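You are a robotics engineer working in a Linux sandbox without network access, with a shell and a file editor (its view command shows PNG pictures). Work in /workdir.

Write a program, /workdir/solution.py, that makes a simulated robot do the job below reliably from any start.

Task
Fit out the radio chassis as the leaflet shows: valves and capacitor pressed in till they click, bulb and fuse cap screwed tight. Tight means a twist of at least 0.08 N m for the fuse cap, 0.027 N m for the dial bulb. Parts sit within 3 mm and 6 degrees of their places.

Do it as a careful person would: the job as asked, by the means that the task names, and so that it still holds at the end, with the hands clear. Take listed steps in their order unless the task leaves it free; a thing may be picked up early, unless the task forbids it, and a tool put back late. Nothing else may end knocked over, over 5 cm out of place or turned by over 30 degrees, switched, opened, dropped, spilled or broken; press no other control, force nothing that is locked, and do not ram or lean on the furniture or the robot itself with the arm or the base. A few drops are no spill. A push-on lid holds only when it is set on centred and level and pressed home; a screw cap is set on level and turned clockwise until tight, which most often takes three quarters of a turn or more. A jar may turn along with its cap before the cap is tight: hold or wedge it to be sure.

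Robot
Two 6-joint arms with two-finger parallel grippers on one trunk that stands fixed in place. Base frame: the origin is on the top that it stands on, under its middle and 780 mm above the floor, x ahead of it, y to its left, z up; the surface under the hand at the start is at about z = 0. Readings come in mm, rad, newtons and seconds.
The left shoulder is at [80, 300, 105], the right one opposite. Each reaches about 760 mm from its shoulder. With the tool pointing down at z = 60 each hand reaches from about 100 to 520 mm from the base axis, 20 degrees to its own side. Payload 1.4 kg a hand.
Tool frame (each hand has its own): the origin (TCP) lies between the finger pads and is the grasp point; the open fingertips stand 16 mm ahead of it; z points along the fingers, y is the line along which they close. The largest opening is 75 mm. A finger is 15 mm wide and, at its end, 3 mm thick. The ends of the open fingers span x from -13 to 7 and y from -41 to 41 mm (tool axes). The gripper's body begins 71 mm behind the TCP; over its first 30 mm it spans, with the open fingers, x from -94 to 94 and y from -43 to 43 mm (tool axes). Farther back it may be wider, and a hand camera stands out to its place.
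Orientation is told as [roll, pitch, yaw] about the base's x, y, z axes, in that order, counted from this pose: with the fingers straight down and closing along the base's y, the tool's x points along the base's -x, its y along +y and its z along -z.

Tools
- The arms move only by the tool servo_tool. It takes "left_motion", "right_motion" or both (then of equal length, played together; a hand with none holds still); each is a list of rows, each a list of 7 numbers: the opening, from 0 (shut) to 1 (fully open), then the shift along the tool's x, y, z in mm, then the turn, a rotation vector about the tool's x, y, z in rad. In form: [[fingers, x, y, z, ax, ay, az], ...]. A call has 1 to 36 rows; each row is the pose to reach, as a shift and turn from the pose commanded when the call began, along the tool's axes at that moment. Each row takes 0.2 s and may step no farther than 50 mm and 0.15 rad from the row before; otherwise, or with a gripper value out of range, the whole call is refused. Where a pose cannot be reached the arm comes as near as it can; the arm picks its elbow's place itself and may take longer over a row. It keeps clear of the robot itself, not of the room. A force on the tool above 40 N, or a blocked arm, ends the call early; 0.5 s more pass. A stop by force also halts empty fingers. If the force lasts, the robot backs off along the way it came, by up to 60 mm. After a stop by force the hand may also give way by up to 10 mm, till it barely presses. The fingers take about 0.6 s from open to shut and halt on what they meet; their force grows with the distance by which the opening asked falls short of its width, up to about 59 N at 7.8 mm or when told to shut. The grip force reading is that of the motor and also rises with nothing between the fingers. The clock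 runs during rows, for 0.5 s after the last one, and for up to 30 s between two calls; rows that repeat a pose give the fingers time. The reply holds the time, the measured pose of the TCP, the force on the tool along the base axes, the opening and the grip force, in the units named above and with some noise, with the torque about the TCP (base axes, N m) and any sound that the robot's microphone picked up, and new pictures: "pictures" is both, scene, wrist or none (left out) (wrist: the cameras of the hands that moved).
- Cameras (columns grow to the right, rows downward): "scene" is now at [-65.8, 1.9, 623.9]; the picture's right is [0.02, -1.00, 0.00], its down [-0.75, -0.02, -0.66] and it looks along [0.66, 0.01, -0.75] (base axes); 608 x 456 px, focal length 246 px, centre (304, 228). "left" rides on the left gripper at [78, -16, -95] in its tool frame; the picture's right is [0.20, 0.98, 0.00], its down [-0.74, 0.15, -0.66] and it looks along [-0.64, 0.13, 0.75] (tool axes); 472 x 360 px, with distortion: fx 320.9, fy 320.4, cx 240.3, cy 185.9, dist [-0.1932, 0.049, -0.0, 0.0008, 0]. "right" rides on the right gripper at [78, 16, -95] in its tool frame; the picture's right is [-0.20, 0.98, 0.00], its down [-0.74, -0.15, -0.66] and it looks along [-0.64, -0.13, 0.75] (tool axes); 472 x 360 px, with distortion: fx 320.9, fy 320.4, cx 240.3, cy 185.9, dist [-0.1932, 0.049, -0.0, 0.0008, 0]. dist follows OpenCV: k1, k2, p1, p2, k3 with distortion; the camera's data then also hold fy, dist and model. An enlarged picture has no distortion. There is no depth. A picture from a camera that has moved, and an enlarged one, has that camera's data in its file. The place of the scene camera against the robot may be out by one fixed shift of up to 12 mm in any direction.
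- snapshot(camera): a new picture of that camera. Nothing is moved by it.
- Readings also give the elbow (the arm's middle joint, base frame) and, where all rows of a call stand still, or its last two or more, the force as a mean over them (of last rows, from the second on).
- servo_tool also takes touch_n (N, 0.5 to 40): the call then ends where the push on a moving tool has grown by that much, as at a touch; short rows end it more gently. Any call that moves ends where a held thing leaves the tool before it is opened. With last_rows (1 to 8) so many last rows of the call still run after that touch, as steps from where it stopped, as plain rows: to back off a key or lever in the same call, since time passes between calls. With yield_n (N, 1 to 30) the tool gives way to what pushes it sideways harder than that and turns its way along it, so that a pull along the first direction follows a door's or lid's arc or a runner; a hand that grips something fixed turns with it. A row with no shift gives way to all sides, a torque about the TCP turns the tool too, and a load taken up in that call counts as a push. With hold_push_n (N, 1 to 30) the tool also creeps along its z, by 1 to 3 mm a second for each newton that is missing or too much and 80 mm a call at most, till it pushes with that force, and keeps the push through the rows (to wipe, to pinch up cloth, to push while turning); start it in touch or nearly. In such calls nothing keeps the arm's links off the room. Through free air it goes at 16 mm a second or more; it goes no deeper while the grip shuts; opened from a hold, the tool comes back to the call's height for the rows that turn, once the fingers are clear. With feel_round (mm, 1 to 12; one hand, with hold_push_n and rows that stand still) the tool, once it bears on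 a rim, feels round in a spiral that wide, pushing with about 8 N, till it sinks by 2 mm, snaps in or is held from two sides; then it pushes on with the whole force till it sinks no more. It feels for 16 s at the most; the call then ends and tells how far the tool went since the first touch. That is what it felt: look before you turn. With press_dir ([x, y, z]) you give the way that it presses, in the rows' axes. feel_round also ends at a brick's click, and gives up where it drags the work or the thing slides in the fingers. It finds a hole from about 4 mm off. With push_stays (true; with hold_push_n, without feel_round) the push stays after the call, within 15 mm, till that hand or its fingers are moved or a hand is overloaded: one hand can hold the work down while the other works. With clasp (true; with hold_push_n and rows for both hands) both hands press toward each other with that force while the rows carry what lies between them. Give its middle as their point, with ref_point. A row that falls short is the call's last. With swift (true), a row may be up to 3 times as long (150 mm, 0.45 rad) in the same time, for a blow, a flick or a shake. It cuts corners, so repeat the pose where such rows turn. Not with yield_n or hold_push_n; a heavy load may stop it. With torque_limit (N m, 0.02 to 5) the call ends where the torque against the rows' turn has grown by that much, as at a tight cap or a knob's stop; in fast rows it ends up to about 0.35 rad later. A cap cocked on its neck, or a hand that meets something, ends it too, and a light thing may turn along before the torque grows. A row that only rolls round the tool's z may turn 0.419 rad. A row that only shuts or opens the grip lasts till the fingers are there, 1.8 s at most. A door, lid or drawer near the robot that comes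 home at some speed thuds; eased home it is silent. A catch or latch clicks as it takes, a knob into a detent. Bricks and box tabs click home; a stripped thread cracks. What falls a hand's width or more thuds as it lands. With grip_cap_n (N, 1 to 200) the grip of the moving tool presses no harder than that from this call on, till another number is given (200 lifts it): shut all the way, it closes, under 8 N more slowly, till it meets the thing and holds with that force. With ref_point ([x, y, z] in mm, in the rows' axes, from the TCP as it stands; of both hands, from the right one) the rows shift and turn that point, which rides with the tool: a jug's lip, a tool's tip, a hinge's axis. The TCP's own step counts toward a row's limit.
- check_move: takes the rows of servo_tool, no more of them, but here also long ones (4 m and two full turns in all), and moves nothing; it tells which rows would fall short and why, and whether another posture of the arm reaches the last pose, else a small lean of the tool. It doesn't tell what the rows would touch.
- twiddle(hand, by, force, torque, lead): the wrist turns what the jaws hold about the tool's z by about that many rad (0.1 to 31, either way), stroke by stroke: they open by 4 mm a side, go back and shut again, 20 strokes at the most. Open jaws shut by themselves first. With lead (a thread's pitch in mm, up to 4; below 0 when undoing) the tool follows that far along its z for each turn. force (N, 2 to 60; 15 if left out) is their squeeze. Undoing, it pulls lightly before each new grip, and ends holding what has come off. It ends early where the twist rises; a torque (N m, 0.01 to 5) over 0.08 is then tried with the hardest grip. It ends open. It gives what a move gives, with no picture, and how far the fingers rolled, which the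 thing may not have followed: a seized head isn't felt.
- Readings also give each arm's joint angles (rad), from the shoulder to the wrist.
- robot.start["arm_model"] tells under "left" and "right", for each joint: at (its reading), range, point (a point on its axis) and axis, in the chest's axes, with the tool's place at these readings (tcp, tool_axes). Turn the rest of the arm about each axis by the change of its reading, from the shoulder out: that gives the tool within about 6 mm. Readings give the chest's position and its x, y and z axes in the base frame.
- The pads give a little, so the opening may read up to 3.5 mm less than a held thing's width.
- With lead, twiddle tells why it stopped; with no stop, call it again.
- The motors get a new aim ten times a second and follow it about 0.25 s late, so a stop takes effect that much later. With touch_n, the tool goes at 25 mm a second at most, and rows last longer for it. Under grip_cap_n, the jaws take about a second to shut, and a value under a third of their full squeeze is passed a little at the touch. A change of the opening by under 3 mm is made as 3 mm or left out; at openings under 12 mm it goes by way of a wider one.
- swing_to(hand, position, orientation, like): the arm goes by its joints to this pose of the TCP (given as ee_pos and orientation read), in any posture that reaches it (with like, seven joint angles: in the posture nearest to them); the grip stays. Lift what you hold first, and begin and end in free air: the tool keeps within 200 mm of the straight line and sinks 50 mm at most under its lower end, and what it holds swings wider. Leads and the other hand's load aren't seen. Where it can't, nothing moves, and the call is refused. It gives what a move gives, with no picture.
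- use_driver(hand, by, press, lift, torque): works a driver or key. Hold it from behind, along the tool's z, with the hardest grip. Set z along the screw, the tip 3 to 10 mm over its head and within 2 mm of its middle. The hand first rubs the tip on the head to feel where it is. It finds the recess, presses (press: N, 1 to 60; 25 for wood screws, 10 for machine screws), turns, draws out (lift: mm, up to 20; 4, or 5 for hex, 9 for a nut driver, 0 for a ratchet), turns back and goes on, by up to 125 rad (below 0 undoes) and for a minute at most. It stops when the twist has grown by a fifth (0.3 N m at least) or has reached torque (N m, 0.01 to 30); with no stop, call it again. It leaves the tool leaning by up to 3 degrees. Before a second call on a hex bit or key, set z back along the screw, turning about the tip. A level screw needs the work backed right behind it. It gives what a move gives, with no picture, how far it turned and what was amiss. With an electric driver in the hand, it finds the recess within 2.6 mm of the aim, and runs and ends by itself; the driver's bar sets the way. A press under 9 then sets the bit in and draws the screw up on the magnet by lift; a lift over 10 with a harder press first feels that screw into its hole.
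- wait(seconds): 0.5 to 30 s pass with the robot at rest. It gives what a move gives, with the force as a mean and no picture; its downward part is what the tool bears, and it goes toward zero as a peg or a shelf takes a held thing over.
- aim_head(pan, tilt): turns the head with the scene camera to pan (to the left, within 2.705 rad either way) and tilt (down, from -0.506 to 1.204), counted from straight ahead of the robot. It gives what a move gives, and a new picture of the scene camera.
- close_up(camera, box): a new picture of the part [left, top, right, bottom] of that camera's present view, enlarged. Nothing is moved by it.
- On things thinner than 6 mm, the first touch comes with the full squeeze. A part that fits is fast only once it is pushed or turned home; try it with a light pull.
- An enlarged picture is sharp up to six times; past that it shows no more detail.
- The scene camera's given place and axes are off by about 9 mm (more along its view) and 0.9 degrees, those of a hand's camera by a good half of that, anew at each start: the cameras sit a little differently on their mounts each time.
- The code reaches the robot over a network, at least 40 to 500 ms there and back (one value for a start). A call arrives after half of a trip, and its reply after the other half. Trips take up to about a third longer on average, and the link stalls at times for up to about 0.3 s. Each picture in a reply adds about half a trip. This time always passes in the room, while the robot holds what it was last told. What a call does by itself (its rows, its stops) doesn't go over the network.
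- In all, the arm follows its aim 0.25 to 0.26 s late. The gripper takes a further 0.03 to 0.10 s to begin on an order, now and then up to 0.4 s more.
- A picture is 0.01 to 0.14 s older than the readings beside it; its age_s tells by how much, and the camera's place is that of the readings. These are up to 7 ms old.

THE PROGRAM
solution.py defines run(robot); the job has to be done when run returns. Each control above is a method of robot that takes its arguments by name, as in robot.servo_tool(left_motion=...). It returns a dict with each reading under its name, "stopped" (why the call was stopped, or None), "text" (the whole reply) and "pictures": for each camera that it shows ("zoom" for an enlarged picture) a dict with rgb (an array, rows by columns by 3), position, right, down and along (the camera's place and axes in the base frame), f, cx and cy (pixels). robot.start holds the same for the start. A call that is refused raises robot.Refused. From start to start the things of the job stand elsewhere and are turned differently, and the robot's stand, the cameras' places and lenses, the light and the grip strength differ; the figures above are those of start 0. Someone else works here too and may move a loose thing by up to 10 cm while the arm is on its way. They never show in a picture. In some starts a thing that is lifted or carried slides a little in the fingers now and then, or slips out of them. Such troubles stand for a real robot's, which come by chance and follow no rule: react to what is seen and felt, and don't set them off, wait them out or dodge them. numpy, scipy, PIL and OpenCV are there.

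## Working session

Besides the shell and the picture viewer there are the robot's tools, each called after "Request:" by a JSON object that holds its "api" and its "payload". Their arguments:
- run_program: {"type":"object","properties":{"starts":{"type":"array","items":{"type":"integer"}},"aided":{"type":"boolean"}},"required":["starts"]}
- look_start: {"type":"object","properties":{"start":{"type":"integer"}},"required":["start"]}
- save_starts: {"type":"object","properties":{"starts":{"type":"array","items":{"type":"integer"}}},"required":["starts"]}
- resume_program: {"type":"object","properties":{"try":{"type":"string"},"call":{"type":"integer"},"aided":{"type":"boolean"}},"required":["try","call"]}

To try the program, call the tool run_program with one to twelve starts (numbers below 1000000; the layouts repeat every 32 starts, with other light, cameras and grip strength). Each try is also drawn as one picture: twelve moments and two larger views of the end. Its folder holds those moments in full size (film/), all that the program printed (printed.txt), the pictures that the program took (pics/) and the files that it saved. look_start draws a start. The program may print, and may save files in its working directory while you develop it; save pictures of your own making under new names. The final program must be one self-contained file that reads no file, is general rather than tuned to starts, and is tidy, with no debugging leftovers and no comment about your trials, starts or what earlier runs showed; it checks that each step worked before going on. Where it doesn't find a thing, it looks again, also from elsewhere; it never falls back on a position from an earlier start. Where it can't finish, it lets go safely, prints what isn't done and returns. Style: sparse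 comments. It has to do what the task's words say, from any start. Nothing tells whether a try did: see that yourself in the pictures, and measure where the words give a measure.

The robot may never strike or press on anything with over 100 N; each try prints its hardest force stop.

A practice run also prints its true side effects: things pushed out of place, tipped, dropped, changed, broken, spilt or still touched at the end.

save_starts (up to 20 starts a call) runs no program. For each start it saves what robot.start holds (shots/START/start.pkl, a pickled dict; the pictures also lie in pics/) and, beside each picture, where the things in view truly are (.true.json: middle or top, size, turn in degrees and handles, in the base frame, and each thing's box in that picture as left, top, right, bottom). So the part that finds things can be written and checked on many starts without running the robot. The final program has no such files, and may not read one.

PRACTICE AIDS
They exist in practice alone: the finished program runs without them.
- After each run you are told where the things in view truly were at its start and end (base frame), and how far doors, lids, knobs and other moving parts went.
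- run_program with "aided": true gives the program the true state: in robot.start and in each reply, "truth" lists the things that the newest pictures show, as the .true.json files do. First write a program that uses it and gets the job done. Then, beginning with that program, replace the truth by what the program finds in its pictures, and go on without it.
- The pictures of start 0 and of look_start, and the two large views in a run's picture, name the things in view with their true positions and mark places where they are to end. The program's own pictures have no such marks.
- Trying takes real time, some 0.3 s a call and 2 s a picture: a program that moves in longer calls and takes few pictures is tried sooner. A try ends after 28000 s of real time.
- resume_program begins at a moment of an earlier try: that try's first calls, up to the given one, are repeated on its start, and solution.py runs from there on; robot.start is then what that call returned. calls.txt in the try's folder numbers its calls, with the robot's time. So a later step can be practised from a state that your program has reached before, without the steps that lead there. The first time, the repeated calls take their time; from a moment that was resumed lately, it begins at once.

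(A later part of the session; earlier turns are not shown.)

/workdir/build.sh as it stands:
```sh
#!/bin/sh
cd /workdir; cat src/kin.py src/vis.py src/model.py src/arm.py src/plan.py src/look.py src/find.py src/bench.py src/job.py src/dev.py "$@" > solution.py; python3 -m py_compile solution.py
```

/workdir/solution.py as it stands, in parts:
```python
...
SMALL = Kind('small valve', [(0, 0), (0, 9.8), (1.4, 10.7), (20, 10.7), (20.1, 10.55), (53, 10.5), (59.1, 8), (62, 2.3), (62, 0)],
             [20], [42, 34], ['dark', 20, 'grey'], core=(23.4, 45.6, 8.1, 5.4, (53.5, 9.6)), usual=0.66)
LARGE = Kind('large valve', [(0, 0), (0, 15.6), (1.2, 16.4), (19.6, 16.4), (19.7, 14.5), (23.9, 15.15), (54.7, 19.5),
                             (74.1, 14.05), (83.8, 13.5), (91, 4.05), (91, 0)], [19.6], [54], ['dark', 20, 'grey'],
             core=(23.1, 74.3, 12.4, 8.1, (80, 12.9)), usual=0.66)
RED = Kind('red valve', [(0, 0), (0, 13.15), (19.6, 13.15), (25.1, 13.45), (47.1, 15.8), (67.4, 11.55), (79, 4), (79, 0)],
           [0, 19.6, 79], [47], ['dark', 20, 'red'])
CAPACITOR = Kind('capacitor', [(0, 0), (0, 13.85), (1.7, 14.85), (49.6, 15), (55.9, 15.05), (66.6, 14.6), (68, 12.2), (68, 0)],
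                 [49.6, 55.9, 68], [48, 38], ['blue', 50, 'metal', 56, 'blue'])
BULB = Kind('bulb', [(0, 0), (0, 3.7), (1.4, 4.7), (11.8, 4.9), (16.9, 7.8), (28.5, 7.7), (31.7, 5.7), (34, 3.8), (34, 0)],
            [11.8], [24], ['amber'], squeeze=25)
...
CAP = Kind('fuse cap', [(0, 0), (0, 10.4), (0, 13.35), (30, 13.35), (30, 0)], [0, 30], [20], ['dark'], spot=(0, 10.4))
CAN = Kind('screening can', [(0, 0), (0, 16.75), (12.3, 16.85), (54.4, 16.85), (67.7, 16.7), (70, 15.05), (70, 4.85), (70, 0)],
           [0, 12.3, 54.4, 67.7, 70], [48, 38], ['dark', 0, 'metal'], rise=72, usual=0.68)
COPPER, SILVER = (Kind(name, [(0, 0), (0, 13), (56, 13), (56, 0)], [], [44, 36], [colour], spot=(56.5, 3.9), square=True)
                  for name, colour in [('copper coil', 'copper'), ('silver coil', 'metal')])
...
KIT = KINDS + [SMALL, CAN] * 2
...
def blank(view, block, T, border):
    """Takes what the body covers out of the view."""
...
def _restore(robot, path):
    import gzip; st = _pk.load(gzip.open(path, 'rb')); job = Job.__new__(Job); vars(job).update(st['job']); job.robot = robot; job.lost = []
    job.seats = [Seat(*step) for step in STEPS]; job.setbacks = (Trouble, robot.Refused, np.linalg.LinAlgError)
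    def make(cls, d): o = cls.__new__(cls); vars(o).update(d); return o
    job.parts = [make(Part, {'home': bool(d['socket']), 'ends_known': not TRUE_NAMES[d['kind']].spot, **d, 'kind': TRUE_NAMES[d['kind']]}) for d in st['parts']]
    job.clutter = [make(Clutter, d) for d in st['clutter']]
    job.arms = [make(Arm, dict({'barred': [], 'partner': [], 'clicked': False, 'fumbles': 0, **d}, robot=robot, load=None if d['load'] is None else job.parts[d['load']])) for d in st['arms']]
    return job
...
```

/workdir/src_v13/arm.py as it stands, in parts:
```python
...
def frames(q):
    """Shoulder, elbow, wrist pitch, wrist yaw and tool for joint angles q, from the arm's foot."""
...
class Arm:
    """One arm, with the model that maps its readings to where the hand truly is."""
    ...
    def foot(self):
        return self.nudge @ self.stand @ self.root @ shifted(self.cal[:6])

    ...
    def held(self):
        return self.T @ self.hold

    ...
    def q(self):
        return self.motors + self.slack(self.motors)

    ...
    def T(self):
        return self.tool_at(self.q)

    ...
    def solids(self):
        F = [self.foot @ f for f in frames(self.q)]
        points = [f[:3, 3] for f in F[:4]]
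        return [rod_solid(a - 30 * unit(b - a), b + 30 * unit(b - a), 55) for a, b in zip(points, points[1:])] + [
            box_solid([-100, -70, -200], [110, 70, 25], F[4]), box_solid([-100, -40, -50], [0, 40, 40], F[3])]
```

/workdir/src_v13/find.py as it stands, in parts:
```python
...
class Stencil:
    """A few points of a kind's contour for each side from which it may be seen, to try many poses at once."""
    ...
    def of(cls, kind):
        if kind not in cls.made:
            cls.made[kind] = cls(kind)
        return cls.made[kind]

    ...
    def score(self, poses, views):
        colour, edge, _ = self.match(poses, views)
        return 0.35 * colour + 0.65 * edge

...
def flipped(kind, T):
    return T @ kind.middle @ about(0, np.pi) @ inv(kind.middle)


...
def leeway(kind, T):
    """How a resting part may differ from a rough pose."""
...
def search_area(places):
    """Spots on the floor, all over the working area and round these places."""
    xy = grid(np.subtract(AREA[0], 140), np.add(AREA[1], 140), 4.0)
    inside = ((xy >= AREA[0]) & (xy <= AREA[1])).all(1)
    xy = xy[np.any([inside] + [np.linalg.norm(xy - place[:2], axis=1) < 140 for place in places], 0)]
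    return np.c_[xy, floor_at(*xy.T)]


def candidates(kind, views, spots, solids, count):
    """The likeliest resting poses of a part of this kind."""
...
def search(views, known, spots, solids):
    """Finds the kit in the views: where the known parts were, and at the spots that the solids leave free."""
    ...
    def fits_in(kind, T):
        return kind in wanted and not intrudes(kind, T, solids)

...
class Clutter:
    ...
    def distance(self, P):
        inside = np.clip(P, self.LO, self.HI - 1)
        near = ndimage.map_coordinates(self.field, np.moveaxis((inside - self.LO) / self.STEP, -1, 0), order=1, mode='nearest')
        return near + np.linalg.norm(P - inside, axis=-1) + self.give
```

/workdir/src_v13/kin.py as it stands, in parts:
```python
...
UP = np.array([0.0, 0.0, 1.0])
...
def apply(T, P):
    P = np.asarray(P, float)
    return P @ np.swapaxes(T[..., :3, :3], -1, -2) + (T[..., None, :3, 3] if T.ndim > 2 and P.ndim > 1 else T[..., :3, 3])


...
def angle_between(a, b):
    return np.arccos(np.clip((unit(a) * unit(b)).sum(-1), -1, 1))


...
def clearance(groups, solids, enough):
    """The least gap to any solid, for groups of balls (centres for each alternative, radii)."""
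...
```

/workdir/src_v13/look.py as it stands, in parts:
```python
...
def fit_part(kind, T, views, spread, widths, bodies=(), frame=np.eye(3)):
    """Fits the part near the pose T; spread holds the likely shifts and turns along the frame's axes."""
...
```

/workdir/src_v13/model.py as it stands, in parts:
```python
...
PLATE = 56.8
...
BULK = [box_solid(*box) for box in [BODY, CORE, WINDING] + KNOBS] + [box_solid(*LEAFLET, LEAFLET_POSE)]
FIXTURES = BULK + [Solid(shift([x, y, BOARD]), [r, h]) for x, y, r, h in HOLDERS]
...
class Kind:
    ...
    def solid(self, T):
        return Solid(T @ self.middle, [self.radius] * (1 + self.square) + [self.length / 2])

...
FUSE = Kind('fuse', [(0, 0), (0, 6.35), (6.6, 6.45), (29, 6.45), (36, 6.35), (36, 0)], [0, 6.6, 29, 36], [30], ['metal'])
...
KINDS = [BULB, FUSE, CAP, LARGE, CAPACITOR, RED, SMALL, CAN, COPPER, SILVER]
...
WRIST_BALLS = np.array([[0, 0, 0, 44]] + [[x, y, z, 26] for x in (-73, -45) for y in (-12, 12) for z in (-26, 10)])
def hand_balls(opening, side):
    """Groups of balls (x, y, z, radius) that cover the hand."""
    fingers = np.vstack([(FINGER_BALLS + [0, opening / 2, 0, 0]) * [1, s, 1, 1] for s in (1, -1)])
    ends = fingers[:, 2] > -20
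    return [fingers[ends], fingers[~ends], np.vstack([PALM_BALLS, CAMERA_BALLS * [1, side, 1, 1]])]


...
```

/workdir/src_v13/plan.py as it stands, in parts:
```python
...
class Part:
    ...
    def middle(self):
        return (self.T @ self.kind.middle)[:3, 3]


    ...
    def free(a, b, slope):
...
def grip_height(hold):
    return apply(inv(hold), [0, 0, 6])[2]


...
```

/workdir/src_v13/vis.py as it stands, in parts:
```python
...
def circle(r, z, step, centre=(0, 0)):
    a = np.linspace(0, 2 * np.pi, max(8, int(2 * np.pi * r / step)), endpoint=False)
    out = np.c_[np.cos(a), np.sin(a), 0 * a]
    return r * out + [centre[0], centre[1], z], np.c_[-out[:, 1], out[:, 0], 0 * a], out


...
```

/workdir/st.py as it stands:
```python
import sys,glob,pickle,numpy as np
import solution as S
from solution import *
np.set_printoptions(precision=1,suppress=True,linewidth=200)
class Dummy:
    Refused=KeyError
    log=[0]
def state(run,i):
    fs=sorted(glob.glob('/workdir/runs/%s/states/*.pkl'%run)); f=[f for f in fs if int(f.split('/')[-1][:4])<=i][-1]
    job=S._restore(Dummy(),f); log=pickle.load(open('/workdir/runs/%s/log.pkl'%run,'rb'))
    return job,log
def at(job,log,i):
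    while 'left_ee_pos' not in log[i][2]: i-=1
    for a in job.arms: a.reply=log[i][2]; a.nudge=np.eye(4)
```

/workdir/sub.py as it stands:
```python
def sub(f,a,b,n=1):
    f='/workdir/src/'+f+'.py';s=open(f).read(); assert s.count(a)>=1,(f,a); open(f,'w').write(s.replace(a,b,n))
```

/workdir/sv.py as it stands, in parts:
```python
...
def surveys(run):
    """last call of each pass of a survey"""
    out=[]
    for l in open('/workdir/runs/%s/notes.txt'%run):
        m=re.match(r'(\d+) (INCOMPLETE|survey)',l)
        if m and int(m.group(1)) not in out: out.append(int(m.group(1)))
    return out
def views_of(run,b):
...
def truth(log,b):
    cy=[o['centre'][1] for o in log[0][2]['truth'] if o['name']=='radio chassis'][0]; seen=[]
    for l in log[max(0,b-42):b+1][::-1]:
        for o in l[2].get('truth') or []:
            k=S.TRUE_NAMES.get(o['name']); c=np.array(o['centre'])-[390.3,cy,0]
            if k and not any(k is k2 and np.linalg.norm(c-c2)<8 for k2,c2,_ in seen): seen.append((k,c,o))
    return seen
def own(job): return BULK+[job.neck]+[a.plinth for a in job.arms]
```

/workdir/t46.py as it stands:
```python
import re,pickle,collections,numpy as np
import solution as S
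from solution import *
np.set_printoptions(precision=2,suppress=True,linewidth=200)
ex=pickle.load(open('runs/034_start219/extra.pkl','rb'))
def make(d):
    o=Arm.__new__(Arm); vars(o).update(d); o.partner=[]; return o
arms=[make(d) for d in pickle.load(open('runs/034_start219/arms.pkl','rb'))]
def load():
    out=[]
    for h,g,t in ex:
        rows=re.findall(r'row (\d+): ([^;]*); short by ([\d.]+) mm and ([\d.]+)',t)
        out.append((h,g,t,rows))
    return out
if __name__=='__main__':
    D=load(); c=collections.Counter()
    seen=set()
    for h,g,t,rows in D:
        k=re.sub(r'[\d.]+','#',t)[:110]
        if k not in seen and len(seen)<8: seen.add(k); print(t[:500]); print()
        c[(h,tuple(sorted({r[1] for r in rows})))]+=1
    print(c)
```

```bash
cd /workdir; cat > t49.py <<'E'
from st import *
job,log=state('026_start128',733)
L,R=job.arms
at(job,log,730)
L.partner=[]; R.partner=L.solids()+[L.plinth]
print('left foot',L.foot[:3,3],'left q',L.q)
for i in (734,781,825):
    R.reply=log[i][2]; q=R.q[None]
    F=[R.foot@f for f in frames(q)]
    groups=[(apply(F[4],b[:,:3]),b[:,3]) for b in hand_balls(44,R.side)]
    wrist=[(apply(F[3],WRIST_BALLS[:,:3]),WRIST_BALLS[:,3])]
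    print(i,[[round(float(clearance([g],[s],200)[0])) for s in R.partner] for g in groups+wrist], (R.T[:3,3]-(job.stand@R.read)[:3,3]))
E
./build.sh; ./py t49.py; grep -n "class Solid" -A32 src/*.py | cut -d- -f3- | cut -c1-170; grep -n "def clearance" -A18 src/*.py | cut -d- -f3-
```

```text
left foot [-321.7  281.5  107.6] left q [ 0.4 -0.4  1.4  1.4  0.1  0.1]
734 [[35, 200, 200, 126, 200, 16], [13, 200, 200, 73, 200, 17], [-13, 125, 200, 63, 200, 9], [13, 82, 147, 18, 186, 106]] [-1.3 -5.5  3.5]
781 [[60, 200, 200, 149, 200, 31], [29, 200, 200, 104, 200, 19], [1, 164, 200, 95, 200, -16], [34, 116, 187, 58, 200, 85]] [-1.  -7.   4.9]
825 [[79, 200, 200, 132, 200, 59], [49, 200, 200, 88, 200, 45], [-3, 140, 200, 79, 200, -16], [17, 95, 165, 33, 200, 98]] [-1.4 -5.8  4.8]
src/kin.py:128:class Solid:
    """A box, or with two half sizes a cylinder, to keep clear of."""

    def __init__(self, T, half):
        self.back, self.half = inv(T).astype(np.float32), np.array(half, np.float32)

    def distance(self, P):
        x, y, z = self.back[:3, :3] @ P.reshape(-1, 3).T + self.back[:3, 3:]
        sides = [np.sqrt(x * x + y * y)] if len(self.half) == 2 else [np.abs(x), np.abs(y)]
        d = np.array(sides + [np.abs(z)]) - self.half[:, None]
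        return (np.sqrt((np.maximum(d, 0) ** 2).sum(0)) + np.minimum(d.max(0), 0)).reshape(P.shape[:-1])


def box_solid(lo, hi, T=np.eye(4)):
    return Solid(T @ shift((np.array(lo) + hi) / 2), (np.array(hi) - lo) / 2)


def rod_solid(a, b, radius):
    return Solid(shift((a + b) / 2) @ turn_to(UP, b - a + 1e-6), [radius, np.linalg.norm(b - a) / 2])


def clearance(groups, solids, enough):
    """The least gap to any solid, for groups of balls (centres for each alternative, radii)."""
    gap = np.full(len(groups[0][0]), float(enough))
    for P, radii in groups:
        P = P.astype(np.float32)
        middle = P.mean(1)
        size = (np.linalg.norm(P[0] - middle[0], axis=1) + radii).max()
        for solid in solids:
            near = (solid.distance(middle) - size < gap) & (gap > -8)
            if near.any():
                gap[near] = np.minimum(gap[near], (solid.distance(P[near]) - radii).min(1))
    return gap
src/kin.py:149:def clearance(groups, solids, enough):
    """The least gap to any solid, for groups of balls (centres for each alternative, radii)."""
    gap = np.full(len(groups[0][0]), float(enough))
    for P, radii in groups:
        P = P.astype(np.float32)
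        middle = P.mean(1)
        size = (np.linalg.norm(P[0] - middle[0], axis=1) + radii).max()
        for solid in solids:
            near = (solid.distance(middle) - size < gap) & (gap > -8)
            if near.any():
                gap[near] = np.minimum(gap[near], (solid.distance(P[near]) - radii).min(1))
    return gap
```

```bash
cd /workdir; cat > t50.py <<'E'
from t46 import *
D=load()
for a in arms: a.nudge=np.eye(4)
im=np.full((3*420,1000,3),255,np.uint8)
def draw(P,r,col,th):
    for p,rr in zip(P,r):
        lo=p[2]-rr
        for k,(a,b) in enumerate([(-50,25),(25,60),(60,110)]):
            dz=max(a-p[2],p[2]-b,0)
            if dz<rr: cv2.circle(im,(int(500-p[1]),int(k*420+320-p[0])),int(np.sqrt(rr*rr-dz*dz)),col,th)
for phase in (0,1):
  for h,g,t,rows in D:
    a=arms[h=='right']; F=[a.foot@f for f in frames(g)]
    B=np.vstack(hand_balls(40,a.side)); P=np.vstack([apply(F[4],B[:,:3]),apply(F[3],WRIST_BALLS[:,:3])]); r=np.r_[B[:,3],WRIST_BALLS[:,3]]
    if phase==0 and not rows: draw(P,r,(170,170,170),-1)
    if phase==1 and rows and 'body' in t and re.search(r'short: row 22 |short: row 21, 22 ',t): draw(P,r,(0,0,255),1)
for k in range(3):
    for s in (1,-1): cv2.circle(im,(500-300*s,k*420+260),92,(255,0,0),1)
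    cv2.circle(im,(500,k*420+320),48,(255,0,0),1)
cv2.imwrite('tmp/free.png',im)
E
./py t50.py
```

```text
(no output)
```

View /workdir/tmp/free.png

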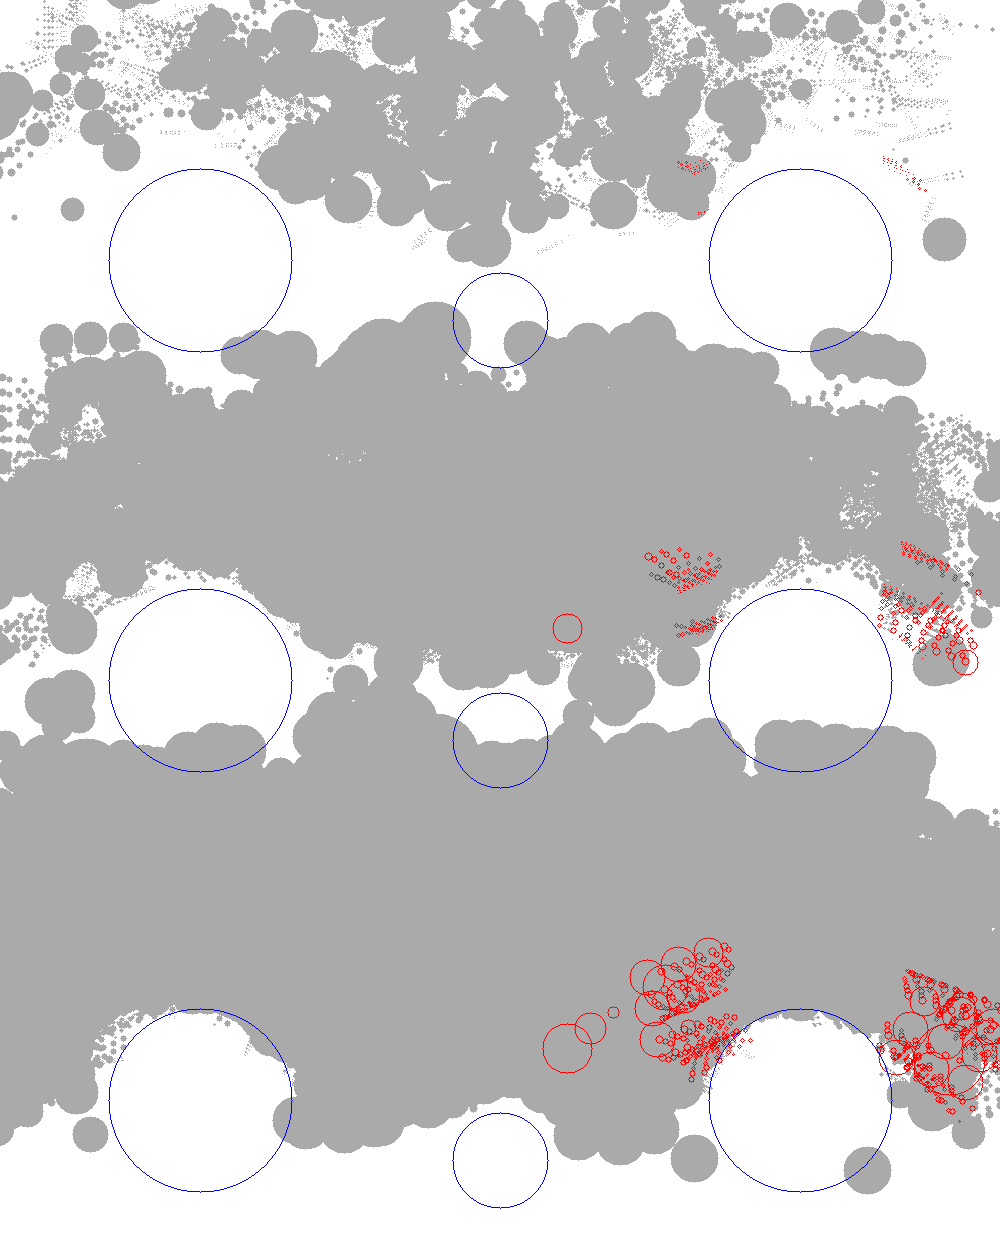

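```bash
cd /workdir; cat > ed4.py <<'E'
from sub import sub
# slipping: only when clearly less of the load is between the pads than any planned hold leaves
sub('arm', "return not 0 < grip_height(self.hold) < self.load.kind.length", "return not -4.5 < grip_height(self.hold) < self.load.kind.length + 4.5")
sub('job', "if arm.slipping and angle_between(arm.held[:3, 2], part.T[:3, 2]) < 0.15:", "if arm.slipping and part.rests and angle_between(arm.held[:3, 2], part.T[:3, 2]) < 0.15:")
sub('plan', """        return (self.T @ self.kind.middle)[:3, 3]

""", """        return (self.T @ self.kind.middle)[:3, 3]

    @property
    def rests(self):
        \"\"\"Whether it stands or lies by itself, in no holder or socket.\"\"\"
        return not leans(self.T) and all(solid.distance(apply(self.T, 3 * UP)) > 0 for solid in FIXTURES)

""")
sub('plan', """def alike(kind, A, B, distance, angle):""", """def leans(T):
    return 0.25 < abs(T[2, 2]) < 0.99


def alike(kind, A, B, distance, angle):""")
# leaning parts
sub('find', "LEAST_MERIT = -0.13\n", "LEAST_MERIT = -0.13\nRESTING, LEANING = np.radians([0, 90]), np.radians([22, 45, 68])\n")
sub('find', """    if abs(T[2, 2]) > 0.8:
        return np.array([3, 3, 0.8, 0.005, 0.005, 0.2])
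""", """    if abs(T[2, 2]) > 0.8 and not leans(T):
        return np.array([3, 3, 0.8, 0.005, 0.005, 0.2])
""")
sub('find', """    return np.array([3, 3, 1, 0.03, 0.03, 0.12] if floors.min() == floors.max() < PLATE else [3, 3, 4, 0.15, 0.15, 0.12])""",
"""    flat = floors.min() == floors.max() < PLATE and not leans(T)
    return np.array([3, 3, 1, 0.03, 0.03, 0.12] if flat else [3, 3, 4, 0.15, 0.15, 0.12])""")
sub('find', """def candidates(kind, views, spots, solids, count):
    \"\"\"The likeliest resting poses of a part of this kind.\"\"\"
    stencil, found = Stencil.of(kind), []
    for tilt, turns in [(0, np.arange(0, 1.57, 0.26) if kind.square else [0]), (np.pi / 2, np.arange(0, 6.28, np.pi / 15))]:
        height = kind.radius if tilt else kind.length / 2
""", """def candidates(kind, views, spots, solids, count, tilts):
    \"\"\"The likeliest poses of a part of this kind that rests on the floor with about one of these tilts.\"\"\"
    stencil, found = Stencil.of(kind), []
    for tilt in tilts:
        turns = np.arange(0, 6.28, np.pi / 15) if tilt else np.arange(0, 1.57, 0.26) if kind.square else [0]
        height = kind.radius * np.sin(tilt) + kind.length / 2 * np.cos(tilt)
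""")
sub('find', "for way in ([T, flipped(kind, T)] if tilt else [T])]", "for way in ([T, flipped(kind, T)] if tilt and kind is not FUSE else [T])]")
sub('find', """    T = fit_part(kind, T, views, leeway(kind, T), [2, 1, 0.6], bodies).T
""", """    T, usual = fit_part(kind, T, views, leeway(kind, T), [2, 1, 0.6], bodies).T, kind.usual + 0.05 * leans(T)
""")
sub('find', "stencil.score(T[None], views)[0]) / 2 - kind.usual", "stencil.score(T[None], views)[0]) / 2 - usual")
sub('find', """def search(views, known, spots, solids):
    \"\"\"Finds the kit in the views: where the known parts were, and at the spots that the solids leave free.\"\"\"
""", """def search(views, known, spots, solids, upset):
    \"\"\"Finds the kit in the views: where the known parts were, and at the spots that the solids leave free.

    The kinds in `upset` may also lean on something.\"\"\"
""")
sub('find', """            found = [f for f in candidates(kind, views, spots, solids, 4 + 2 * wanted.count(kind)) if fits_in(kind, f[0])]
            guesses += [(kind, T) for T, score in found[:3 + 3 * wanted.count(kind)] if score > kind.usual - 0.15]
""", """            count = wanted.count(kind)
            for tilts in [RESTING] + [LEANING] * (kind in upset):
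                found = [(T, score) for T, score in candidates(kind, views, spots, solids, 4 + 2 * count, tilts)
                         if fits_in(kind, T) and (tilts is RESTING or leans(T))]
                guesses += [(kind, T) for T, score in found[:3 + 3 * count] if score > kind.usual - 0.15]
""")
sub('bench', """            self.parts = search(views, known, search_area(places), BULK + [self.neck] + [arm.plinth for arm in self.arms])
""", """            solids = BULK + [self.neck] + [arm.plinth for arm in self.arms]
            self.parts = search(views, known, search_area(places), solids, [part.kind for part in self.lost])
""")
E
./py ed4.py; ./build.sh; grep -n "search(" t*.py | head; cat t41.py | head -30; grep -c "TROUBLE\|changed" runs/02[4-9]*/notes.txt runs/03*/notes.txt | grep -v ":0"
```

```text
t11.py:10:        if cur and re.search('EXAMINE|TROUBLE',l):
t19.py:8:        parts=search(views,known,search_area([]),own(job)); tr=truth(log,b); bad=[]; low=9
t3.py:10:    h=[(float(re.search(r' (\d\.\d+) \d+ flip',l).group(1)),l.split()[2],int(l.split()[0])) for l in L if re.match(r'\d+ confirm ',l)]
t50.py:16:    if phase==1 and rows and 'body' in t and re.search(r'short: row 22 |short: row 21, 22 ',t): draw(P,r,(0,0,255),1)
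t9.py:9:        if cur and re.search('EXAMINE|TROUBLE',l):
t_find.py:6:    parts=search(views,[]);t1=time.time();out=[]
from st import *
import gzip,cv2,collections
LO,HI,STEP=Clutter.LO,Clutter.HI,5.0
shape=((HI-LO)//STEP+1).astype(int); xy=grid(LO[:2],HI[:2],STEP)
def counts(views,masks):
    res={k:np.zeros((2,*shape),np.uint8) for k in masks}
    def pl(view,z):
        r,c,s=Stencil.places(view,apply(inv(view.T),np.c_[xy,np.full(len(xy),z)]),0); return r,c,s>0
    b0=[cv2.morphologyEx(v.bare.astype(np.uint8),cv2.MORPH_OPEN,np.ones((3,3)))>0 for v in views]
    tot=0
    for v,b in zip(views,b0): r,c,s=pl(v,0); tot=tot+(b[r,c]&s).reshape(shape[:2])
    _,labels,stats,_=cv2.connectedComponentsWithStats((tot>1).astype(np.uint8)); top=np.zeros(shape[:2],np.uint8)
    cv2.fillPoly(top,[cv2.convexHull(cv2.findNonZero((labels==1+stats[1:,4].argmax()).astype(np.uint8)))],1)
    for v,b in zip(views,b0):
        ends=v.on_plane(grid([0,0],[v.h-1,v.w-1],1)[:,::-1],0).reshape(v.h,v.w,3)
        cells=np.clip((ends[...,:2]-LO[:2])/STEP+0.5,0,shape[:2]-1).astype(int); on=(top[cells[...,0],cells[...,1]]>0)&(v.depth>=v.depth.max())
        ms={k:f(v.bare.astype(np.uint8),b) for k,f in masks.items()}
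        for z in range(shape[2]):
            r,c,s=pl(v,LO[2]+z*STEP); o=on[r,c]&s
            for k,(fr,st) in ms.items():
                res[k][0][...,z]+=(fr[r,c]&s).reshape(shape[:2]); res[k][1][...,z]+=(st[r,c]&o).reshape(shape[:2])
    return res
def op(m,n): return cv2.morphologyEx(m,cv2.MORPH_OPEN,np.ones((n,n)))
def er(m,n): return cv2.erode(m,np.ones((n,n)))
masks={'o3':lambda m,b:(b,~b),'o7':lambda m,b:(op(m,7)>0,op(m,7)==0),'o7f':lambda m,b:(op(m,7)>0,~b),'e5f':lambda m,b:(er(m,5)>0,~b),'e7f':lambda m,b:(er(m,7)>0,~b),'e9f':lambda m,b:(er(m,9)>0,~b)}
if __name__=='__main__':
  for f in sorted(glob.glob('tmp/cl_0*.pkl'))[int(sys.argv[1])::2]:
    views,feet,parts=pickle.load(gzip.open(f,'rb'))
    pickle.dump((counts(views,masks),feet,parts),gzip.open(f.replace('cl_','cn_'),'wb',1))
runs/024_start70/notes.txt:1
runs/024_start77/notes.txt:1
runs/024_start96/notes.txt:6
runs/024_start97/notes.txt:3
runs/024_start98/notes.txt:4
runs/024_start99/notes.txt:1
runs/025_start101/notes.txt:1
runs/025_start103/notes.txt:1
runs/025_start104/notes.txt:1
runs/025_start77/notes.txt:1
runs/025_start96/notes.txt:2
runs/026_start106/notes.txt:1
runs/026_start108/notes.txt:1
runs/026_start128/notes.txt:3
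runs/029_start20/notes.txt:1
runs/029_start52/notes.txt:1
runs/029_start58/notes.txt:9
runs/029_start62/notes.txt:2
runs/031_start202/notes.txt:1
runs/031_start204/notes.txt:1
runs/031_start62/notes.txt:1
runs/031_start94/notes.txt:1
```

```bash
cd /workdir; cat t19.py; cat > t51.py <<'E'
from sv import *
for run in sys.argv[1:]:
    for b in surveys(run)[:2]:
        try: job,log,views=views_of(run,b)
        except Exception as e: print(run,b,'skip',repr(e)[:60]); continue
        known=[p for p in job.parts if p.socket]; t=time.time()
        parts=search(views,known,search_area([]),own(job),KINDS); tr=truth(log,b); bad=[]
        for p in parts:
            if p.socket: continue
            d=min([np.linalg.norm(p.middle-c) for k,c,o in tr if k is p.kind]+[999])
            if d>6 or leans(p.T): bad.append((p.kind.name,round(d),p.middle.round().tolist(),round(p.T[2,2],2),round(p.merit,2)))
        print(run,b,len(parts),'%.0fs'%(time.time()-t),bad,flush=True)
E
(timeout 560 ./py t51.py 031_start62 031_start94 031_start202 031_start204 029_start52 > tmp/o1.txt 2>&1 &) ; timeout 560 ./py t51.py 026_start106 026_start108 026_start128 025_start77 029_start20 > tmp/o2.txt 2>&1; sleep 5; cat tmp/o1.txt tmp/o2.txt
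```

```text
from sv import *
import multiprocessing as mp
def one(arg):
    run,b=arg
    try:
        job,log,views=views_of(run,b); t=time.process_time()
        known=[p for p in job.parts if floor_at(*p.T[:2,3])==PLATE]
        parts=search(views,known,search_area([]),own(job)); tr=truth(log,b); bad=[]; low=9
        for p in parts:
            if p in known: continue
            d=min([np.linalg.norm(c-p.middle) for k,c,o in tr if k is p.kind]+[999]); low=min(low,p.merit)
            if d>5 or p.merit<-0.08: bad.append('%s %.2f %s off %.0f'%(p.kind.name,p.merit,p.middle.round(),d))
        solids=own(job)+[p.kind.solid(p.T) for p in parts]; bodies=FURNITURE+COLLARS[-2:]+[(p.kind.block,p.T) for p in parts]; fp=[]
        for kind in (SMALL,CAN,SILVER,FUSE,CAP,BULB,CAPACITOR):
            for T,sc in [f for f in candidates(kind,views,search_area([]),solids,3) if not intrudes(kind,f[0],solids)][:3]:
                if sc>kind.usual-0.15:
                    T,m=appraise(kind,T,views,bodies)
                    if m>-0.19 and not intrudes(kind,T,solids): fp.append((round(float(m),2),kind.name,(T@kind.middle)[:3,3].round().tolist()))
        bad.append('FALSE %s'%sorted(fp)[::-1][:3])
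        miss=[k.name for k in KINDS if [p.kind for p in parts].count(k)<KIT.count(k)]
        return '%s %d views %d found %d low %.2f cpu %.0f %s %s'%(run,b,len(views),len(parts),low,time.process_time()-t,'MISSING %s'%miss if miss else '','; '.join(bad))
    except Exception as e:
        import traceback; return '%s %d ERR %s'%(run,b,traceback.format_exc()[-300:])
if __name__=='__main__':
    jobs=[]
    for pat in sys.argv[2:]:
        for d in sorted(glob.glob('/workdir/runs/%s*'%pat)):
            run=d.split('/')[-1]; jobs+=[(run,b) for b in surveys(run)[:int(sys.argv[1])]]
    with mp.Pool(2) as p:
        for r in p.imap(one,jobs): print(r,flush=True)
031_start62 83 14 392s []
026_start106 82 14 394s []
```

```bash
cd /workdir; cp solution.py tmp/sol_dev_a.py; cat > t51.py <<'E'
from sv import *
rng=np.random.default_rng(int(sys.argv[1]))
for run in sys.argv[2:]:
    b=surveys(run)[0]
    job,log,views=views_of(run,b); first,_=state(run,b+30)
    kinds=[[SMALL,FUSE],[CAN,BULB],[CAPACITOR,SILVER],[LARGE,CAP],[RED,COPPER]][rng.integers(5)]
    known=[p for p in first.parts if p.kind not in kinds and not p.socket]; t=time.time()
    # only the search for the lost kinds is of interest here
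    for p in known:
        for v in views: blank(v,p.kind.block,p.T,1)
    S.KIT[:]=[k for k in KINDS+[SMALL,CAN]*2 if k in kinds]
    parts=search(views,[],search_area([]),own(job)+[p.kind.solid(p.T) for p in known],kinds); tr=truth(log,b); bad=[]
    for p in parts:
        d=min([np.linalg.norm(p.middle-c) for k,c,o in tr if k is p.kind]+[999])
        if d>6 or leans(p.T): bad.append((p.kind.name,round(d),p.middle.round().tolist(),round(p.T[2,2],2),round(p.merit,2)))
    print(run,b,[k.name for k in kinds],len(parts),'of',len(S.KIT),'%.0fs'%(time.time()-t),bad,flush=True)
E
(timeout 900 ./py t51.py 1 031_start94 031_start202 031_start204 029_start52 031_start200 031_start201 031_start203 031_start205 025_start101 025_start102 > tmp/o1.txt 2>&1 &) ; cat > t52.py <<'E'
from st import *
import time
job,log=state('031_start94',700)
print('cy',job._cy, job.stand[:3,3])
at(job,log,int(sorted(glob.glob('runs/031_start94/states/*advance*'))[-8].split('/')[-1][:4]))
for f in sorted(glob.glob('runs/031_start94/states/*advance*')):
    j=S._restore(Dummy(),f); print(f[-16:],[(p.kind.name[:5],p.socket) for p in j.parts if p.socket])
E
./py t52.py | cut -c1-200; grep -l "" runs/0[23]*/log.pkl | while read f; do d=${f%/log.pkl}; s=${d##*start}; echo -n "${d#runs/}:$((s%32)) "; done
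```

```text
cy 70.0 [-389.7  -70.2    0. ]
0085_advance.pkl []
0130_advance.pkl []
0145_advance.pkl []
0173_advance.pkl [('bulb', 'bulb')]
0250_advance.pkl [('bulb', 'bulb')]
0262_advance.pkl [('bulb', 'bulb')]
0293_advance.pkl [('bulb', 'bulb'), ('fuse', 'fuse')]
0319_advance.pkl [('bulb', 'bulb'), ('fuse', 'fuse'), ('fuse ', 'fuse')]
0396_advance.pkl [('bulb', 'bulb'), ('fuse', 'fuse'), ('fuse ', 'fuse')]
0430_advance.pkl [('large', 'large valve'), ('bulb', 'bulb'), ('fuse', 'fuse'), ('fuse ', 'fuse')]
0444_advance.pkl [('large', 'large valve'), ('bulb', 'bulb'), ('fuse', 'fuse'), ('fuse ', 'fuse')]
0460_advance.pkl [('large', 'large valve'), ('bulb', 'bulb'), ('fuse', 'fuse'), ('fuse ', 'fuse')]
0495_advance.pkl [('capac', 'capacitor'), ('large', 'large valve'), ('bulb', 'bulb'), ('fuse', 'fuse'), ('fuse ', 'fuse')]
0529_advance.pkl [('capac', 'capacitor'), ('large', 'large valve'), ('red v', 'red valve'), ('bulb', 'bulb'), ('fuse', 'fuse'), ('fuse ', 'fuse')]
0544_advance.pkl [('capac', 'capacitor'), ('large', 'large valve'), ('red v', 'red valve'), ('bulb', 'bulb'), ('fuse', 'fuse'), ('fuse ', 'fuse')]
0579_advance.pkl [('capac', 'capacitor'), ('large', 'large valve'), ('red v', 'red valve'), ('bulb', 'bulb'), ('small', 'left'), ('fuse', 'fuse'), ('fuse ', 'fuse')]
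0594_advance.pkl [('capac', 'capacitor'), ('large', 'large valve'), ('red v', 'red valve'), ('bulb', 'bulb'), ('small', 'left'), ('fuse', 'fuse'), ('fuse ', 'fuse')]
0598_advance.pkl [('capac', 'capacitor'), ('large', 'large valve'), ('red v', 'red valve'), ('bulb', 'bulb'), ('small', 'left'), ('fuse', 'fuse'), ('fuse ', 'fuse')]
0613_advance.pkl [('capac', 'capacitor'), ('large', 'large valve'), ('red v', 'red valve'), ('bulb', 'bulb'), ('small', 'left'), ('fuse', 'fuse'), ('fuse ', 'fuse')]
0647_advance.pkl [('capac', 'capacitor'), ('large', 'large valve'), ('red v', 'red valve'), ('bulb', 'bulb'), ('small', 'middle'), ('small', 'left'), ('fuse', 'fuse'), ('fuse ', 'fuse')]
0661_advance.pkl [('capac', 'capacitor'), ('large', 'large valve'), ('red v', 'red valve'), ('bulb', 'bulb'), ('small', 'middle'), ('small', 'left'), ('fuse', 'fuse'), ('fuse ', 'fuse')]
0678_advance.pkl [('capac', 'capacitor'), ('large', 'large valve'), ('red v', 'red valve'), ('bulb', 'bulb'), ('small', 'middle'), ('small', 'left'), ('fuse', 'fuse'), ('fuse ', 'fuse')]
0713_advance.pkl [('capac', 'capacitor'), ('large', 'large valve'), ('red v', 'red valve'), ('bulb', 'bulb'), ('small', 'right'), ('small', 'middle'), ('small', 'left'), ('fuse', 'fuse'), ('fuse ', 'f
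0763_advance.pkl [('capac', 'capacitor'), ('large', 'large valve'), ('red v', 'red valve'), ('scree', 'left'), ('bulb', 'bulb'), ('small', 'right'), ('small', 'middle'), ('small', 'left'), ('fuse', 'f
0795_advance.pkl [('capac', 'capacitor'), ('large', 'large valve'), ('red v', 'red valve'), ('scree', 'left'), ('bulb', 'bulb'), ('scree', 'middle'), ('small', 'right'), ('small', 'middle'), ('small',
0827_advance.pkl [('capac', 'capacitor'), ('large', 'large valve'), ('scree', 'right'), ('red v', 'red valve'), ('scree', 'left'), ('bulb', 'bulb'), ('scree', 'middle'), ('small', 'right'), ('small', 
0859_advance.pkl [('capac', 'capacitor'), ('large', 'large valve'), ('scree', 'right'), ('red v', 'red valve'), ('scree', 'left'), ('bulb', 'bulb'), ('scree', 'middle'), ('small', 'right'), ('coppe', 
020_start32:0 021_start32:0 022_start32:0 022_start34:2 022_start35:3 022_start36:4 022_start42:10 022_start43:11 022_start45:13 022_start46:14 023_start69:5 023_start70:6 023_start71:7 023_start72:8 023_start73:9 023_start75:11 023_start76:12 023_start79:15 024_start100:4 024_start70:6 024_start74:10 024_start77:13 024_start96:0 024_start97:1 024_start98:2 024_start99:3 025_start101:5 025_start102:6 025_start103:7 025_start104:8 025_start77:13 025_start78:14 025_start96:0 025_start98:2 026_start105:9 026_start106:10 026_start107:11 026_start108:12 026_start109:13 026_start110:14 026_start111:15 026_start128:0 029_start20:20 029_start25:25 029_start28:28 029_start30:30 029_start52:20 029_start58:26 029_start60:28 029_start62:30 030_start58:26 031_start200:8 031_start201:9 031_start202:10 031_start203:11 031_start204:12 031_start205:13 031_start62:30 031_start94:30 034_start219:27 
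```

```bash
cd /workdir; cat > exp14.py <<'E'

if _os.getcwd().split('start')[-1] in ('221', '218'):
    _once = []
    def _slipping(self):
        if self.load.kind is FUSE and len(_once) < 1: _once.append(1); return True
        return not -4.5 < grip_height(self.hold) < self.load.kind.length + 4.5
    Arm.slipping = property(_slipping)
    Part.rests = True
E
./build.sh exp14.py; printf '221:0,1\n218:0,1\n219:0,1,2,3,4,5,6,7,8\n' > tmp/steps; echo 200 > tmp/calls; cat tmp/limit tmp/resume; sleep 420; cat tmp/o1.txt
```

```text
7000
031_start94 83 ['capacitor', 'silver coil'] 2 of 2 91s []
031_start202 83 ['capacitor', 'silver coil'] 2 of 2 95s []
031_start204 82 ['large valve', 'fuse cap'] 2 of 2 72s []
029_start52 82 ['red valve', 'copper coil'] 2 of 2 56s []
031_start200 82 ['small valve', 'fuse'] 4 of 4 90s [('small valve', 1, [-133.0, 98.0, 15.0], np.float64(-0.26), np.float64(0.06))]
```

Request:
{"api": "run_program", "payload": {"starts": [221,218,219], "aided": true}}

```text
start 221: the program ran to its end; ended at 491 s after 255 calls; force stops 0; side effects: none; picture: runs/035_start221/film.png
truly, at the start (base frame, mm): radio chassis middle [384.0, -80.0, 59.0], turned -90.0 degrees; screening can middle [390.0, 135.0, 44.0], turned -90.0 degrees; screening can middle [444.0, 361.0, 35.0], turned 142.0 degrees; screening can middle [390.0, -295.0, 44.0], turned -90.0 degrees; silver coil middle [451.0, 234.0, 37.0], turned -178.0 degrees; fuse cartridge middle [315.0, -295.0, 27.0], turned -90.0 degrees; small valve middle [298.0, 126.0, 20.0], turned 106.0 degrees; small valve middle [373.0, 341.0, 11.0], turned -8.0 degrees; small valve middle [353.0, 310.0, 16.0], turned -1.0 degrees; large valve middle [465.0, 135.0, 55.0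], turned -90.0 degrees; red valve middle [444.0, -293.0, 24.0], turned 163.0 degrees; blue capacitor middle [476.0, -452.0, 24.0], turned -154.0 degrees; dial bulb middle [417.0, -421.0, 17.0], turned -176.0 degrees; radio board middle [390.0, -80.0, 9.0], turned -90.0 degrees; rechargeable battery middle [300.0, -540.0, 25.0], turned -71.0 degrees; radio leaflet middle [605.0, -80.0, 133.0], turned -90.0 degrees
truly, at the end (base frame, mm): radio chassis middle [383.0, -80.0, 59.0], turned -90.0 degrees; screening can middle [390.0, 135.0, 44.0], turned -90.0 degrees; screening can middle [444.0, 361.0, 35.0], turned 142.0 degrees; screening can middle [390.0, -295.0, 44.0], turned -90.0 degrees; silver coil middle [451.0, 234.0, 37.0], turned -178.0 degrees; copper coil middle [176.0, -391.0, 28.0], turned -116.0 degrees; fuse cartridge middle [435.0, -215.0, 75.0], turned -71.0 degrees; small valve middle [298.0, 126.0, 20.0], turned 106.0 degrees; small valve middle [373.0, 341.0, 11.0], turned -8.0 degrees; small valve middle [353.0, 310.0, 16.0], turned -1.0 degrees; large valve middle [465.0, 135.0, 55.0], turned -90.0 degrees; red valve middle [444.0, -293.0, 24.0], turned 163.0 degrees; blue capacitor middle [476.0, -452.0, 24.0], turned -154.0 degrees; fuse cap middle [249.0, -401.0, 14.0], turned 88.0 degrees; dial bulb middle [382.0, -225.0, 74.0], turned 112.0 degrees; rechargeable battery middle [300.0, -540.0, 25.0], turned -71.0 degrees
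truly, parts that move: number wheel turns from 0 (shut) to 270 (open) degrees: 0 at the start, 0 to 0 on the way, 0 at the end; coin counter switch slides from 0 (shut) to 25 (open) mm: 0 at the start, 0 to 0 on the way, 0 at the end

start 218: the program ran to its end; ended at 1009 s after 459 calls; force stops 0; side effects: none; picture: runs/035_start218/film.png
truly, at the start (base frame, mm): radio chassis middle [384.0, -80.0, 59.0], turned -90.0 degrees; screening can middle [393.0, 118.0, 44.0], turned -132.0 degrees; screening can middle [419.0, 358.0, 17.0], turned 1.0 degrees; screening can middle [390.0, -295.0, 44.0], turned -90.0 degrees; silver coil middle [270.0, 327.0, 28.0], turned -11.0 degrees; copper coil middle [451.0, -357.0, 37.0], turned 8.0 degrees; fuse cartridge middle [315.0, -295.0, 27.0], turned -90.0 degrees; small valve middle [304.0, 109.0, 20.0], turned -125.0 degrees; small valve middle [227.0, 354.0, 11.0], turned -43.0 degrees; small valve middle [576.0, 178.0, 11.0], turned 179.0 degrees; large valve middle [457.0, 126.0, 28.0], turned -134.0 degrees; red valve middle [465.0, -295.0, 49.0], turned -90.0 degrees; blue capacitor middle [486.0, -427.0, 24.0], turned -115.0 degrees; fuse cap middle [242.0, -430.0, 13.0], turned -82.0 degrees; dial bulb middle [221.0, -399.0, 8.0], turned -117.0 degrees; battery middle [240.0, -540.0, 25.0], turned -48.0 degrees
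truly, at the end (base frame, mm): radio chassis middle [383.0, -80.0, 59.0], turned -90.0 degrees; screening can middle [393.0, 118.0, 44.0], turned -133.0 degrees; screening can middle [419.0, 358.0, 17.0], turned 1.0 degrees; screening can middle [390.0, -295.0, 44.0], turned -90.0 degrees; silver coil middle [270.0, 327.0, 28.0], turned -11.0 degrees; copper coil middle [451.0, -357.0, 37.0], turned 8.0 degrees; fuse cartridge middle [512.0, -257.0, 7.0], turned -180.0 degrees; small valve middle [304.0, 109.0, 20.0], turned -125.0 degrees; small valve middle [227.0, 354.0, 11.0], turned -43.0 degrees; small valve middle [576.0, 178.0, 11.0], turned 179.0 degrees; large valve middle [457.0, 126.0, 28.0], turned -134.0 degrees; red valve middle [465.0, -295.0, 49.0], turned -90.0 degrees; blue capacitor middle [486.0, -427.0, 24.0], turned -115.0 degrees; fuse cap middle [242.0, -430.0, 13.0], turned -82.0 degrees; dial bulb middle [382.0, -225.0, 74.0], turned -138.0 degrees; rechargeable battery middle [300.0, -540.0, 25.0], turned -71.0 degrees
truly, parts that move: number wheel turns from 0 (shut) to 270 (open) degrees: 0 at the start, 0 to 0 on the way, 0 at the end; coin counter switch slides from 0 (shut) to 25 (open) mm: 0 at the start, 0 to 0 on the way, 0 at the end; embosser lever turns from 0 (shut) to 35 (open) degrees: -0 at the start, -0 to -0 on the way, -0 at the end
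Setback with the fuse: the right arm was stopped: stopped in row 5 (right hand): the held thing left the tool; the commanded pose is now the measured one
Setback with the fuse: the fuse is not where it was
Setback with the fuse: the fingers missed the fuse
FAILED calls
not done fuse fuse

start 219: the program ran to its end; ended at 1714 s after 789 calls; force stops 0; side effects: none; picture: runs/035_start219/film.png
truly, at the start (base frame, mm): radio chassis middle [384.0, -80.0, 59.0], turned -90.0 degrees; screening can middle [390.0, 135.0, 44.0], turned -90.0 degrees; screening can middle [196.0, 313.0, 35.0], turned 56.0 degrees; screening can middle [390.0, -295.0, 44.0], turned -90.0 degrees; silver coil middle [351.0, 206.0, 37.0], turned -20.0 degrees; copper coil middle [419.0, -378.0, 37.0], turned 25.0 degrees; fuse cartridge middle [315.0, -295.0, 27.0], turned -90.0 degrees; small valve middle [321.0, 124.0, 20.0], turned -52.0 degrees; small valve middle [436.0, 322.0, 11.0], turned 93.0 degrees; small valve middle [223.0, 292.0, 11.0], turned 123.0 degrees; large valve middle [465.0, 135.0, 55.0], turned -90.0 degrees; red valve middle [439.0, -301.0, 24.0], turned -149.0 degrees; blue capacitor middle [493.0, -421.0, 24.0], turned 87.0 degrees; radio board middle [390.0, -80.0, 9.0], turned -90.0 degrees; radio leaflet middle [605.0, -80.0, 133.0], turned -90.0 degrees; number wheel middle [505.0, -570.0, 52.0], turned to 0.0 degrees (shut 0.0, open 270.0)
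truly, at the end (base frame, mm): radio chassis middle [383.0, -80.0, 59.0], turned -90.0 degrees; screening can middle [390.0, 135.0, 44.0], turned -90.0 degrees; screening can middle [196.0, 313.0, 35.0], turned 56.0 degrees; screening can middle [186.0, -79.0, 35.0], turned -27.0 degrees; silver coil middle [351.0, 206.0, 37.0], turned -20.0 degrees; copper coil middle [419.0, -378.0, 37.0], turned 25.0 degrees; small valve middle [120.0, -177.0, 31.0], turned -75.0 degrees; small valve middle [350.0, 45.0, 88.0], turned 133.0 degrees; small valve middle [223.0, 292.0, 11.0], turned 123.0 degrees; large valve middle [430.0, -37.0, 103.0], turned -119.0 degrees; red valve middle [429.0, -157.0, 97.0], turned -169.0 degrees; blue capacitor middle [429.0, -98.0, 91.0], turned -28.0 degrees; fuse cap middle [434.0, -215.0, 84.0], turned 80.0 degrees; dial bulb middle [381.0, -225.0, 74.0], turned -133.0 degrees; battery middle [240.0, -540.0, 25.0], turned -48.0 degrees; rechargeable battery middle [300.0, -540.0, 25.0], turned -71.0 degrees
truly, parts that move: number wheel turns from 0 (shut) to 270 (open) degrees: 0 at the start, 0 to 0 on the way, 0 at the end; coin counter switch slides from 0 (shut) to 25 (open) mm: 0 at the start, 0 to 0 on the way, 0 at the end
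Setback with the small valve: the left arm does not get there
Setback with the small valve: the left arm does not get there
Setback with the small valve: the left arm does not get there
Setback with the small valve: the left arm does not get there
FAILED calls
not done small valve middle
not done small valve right
```

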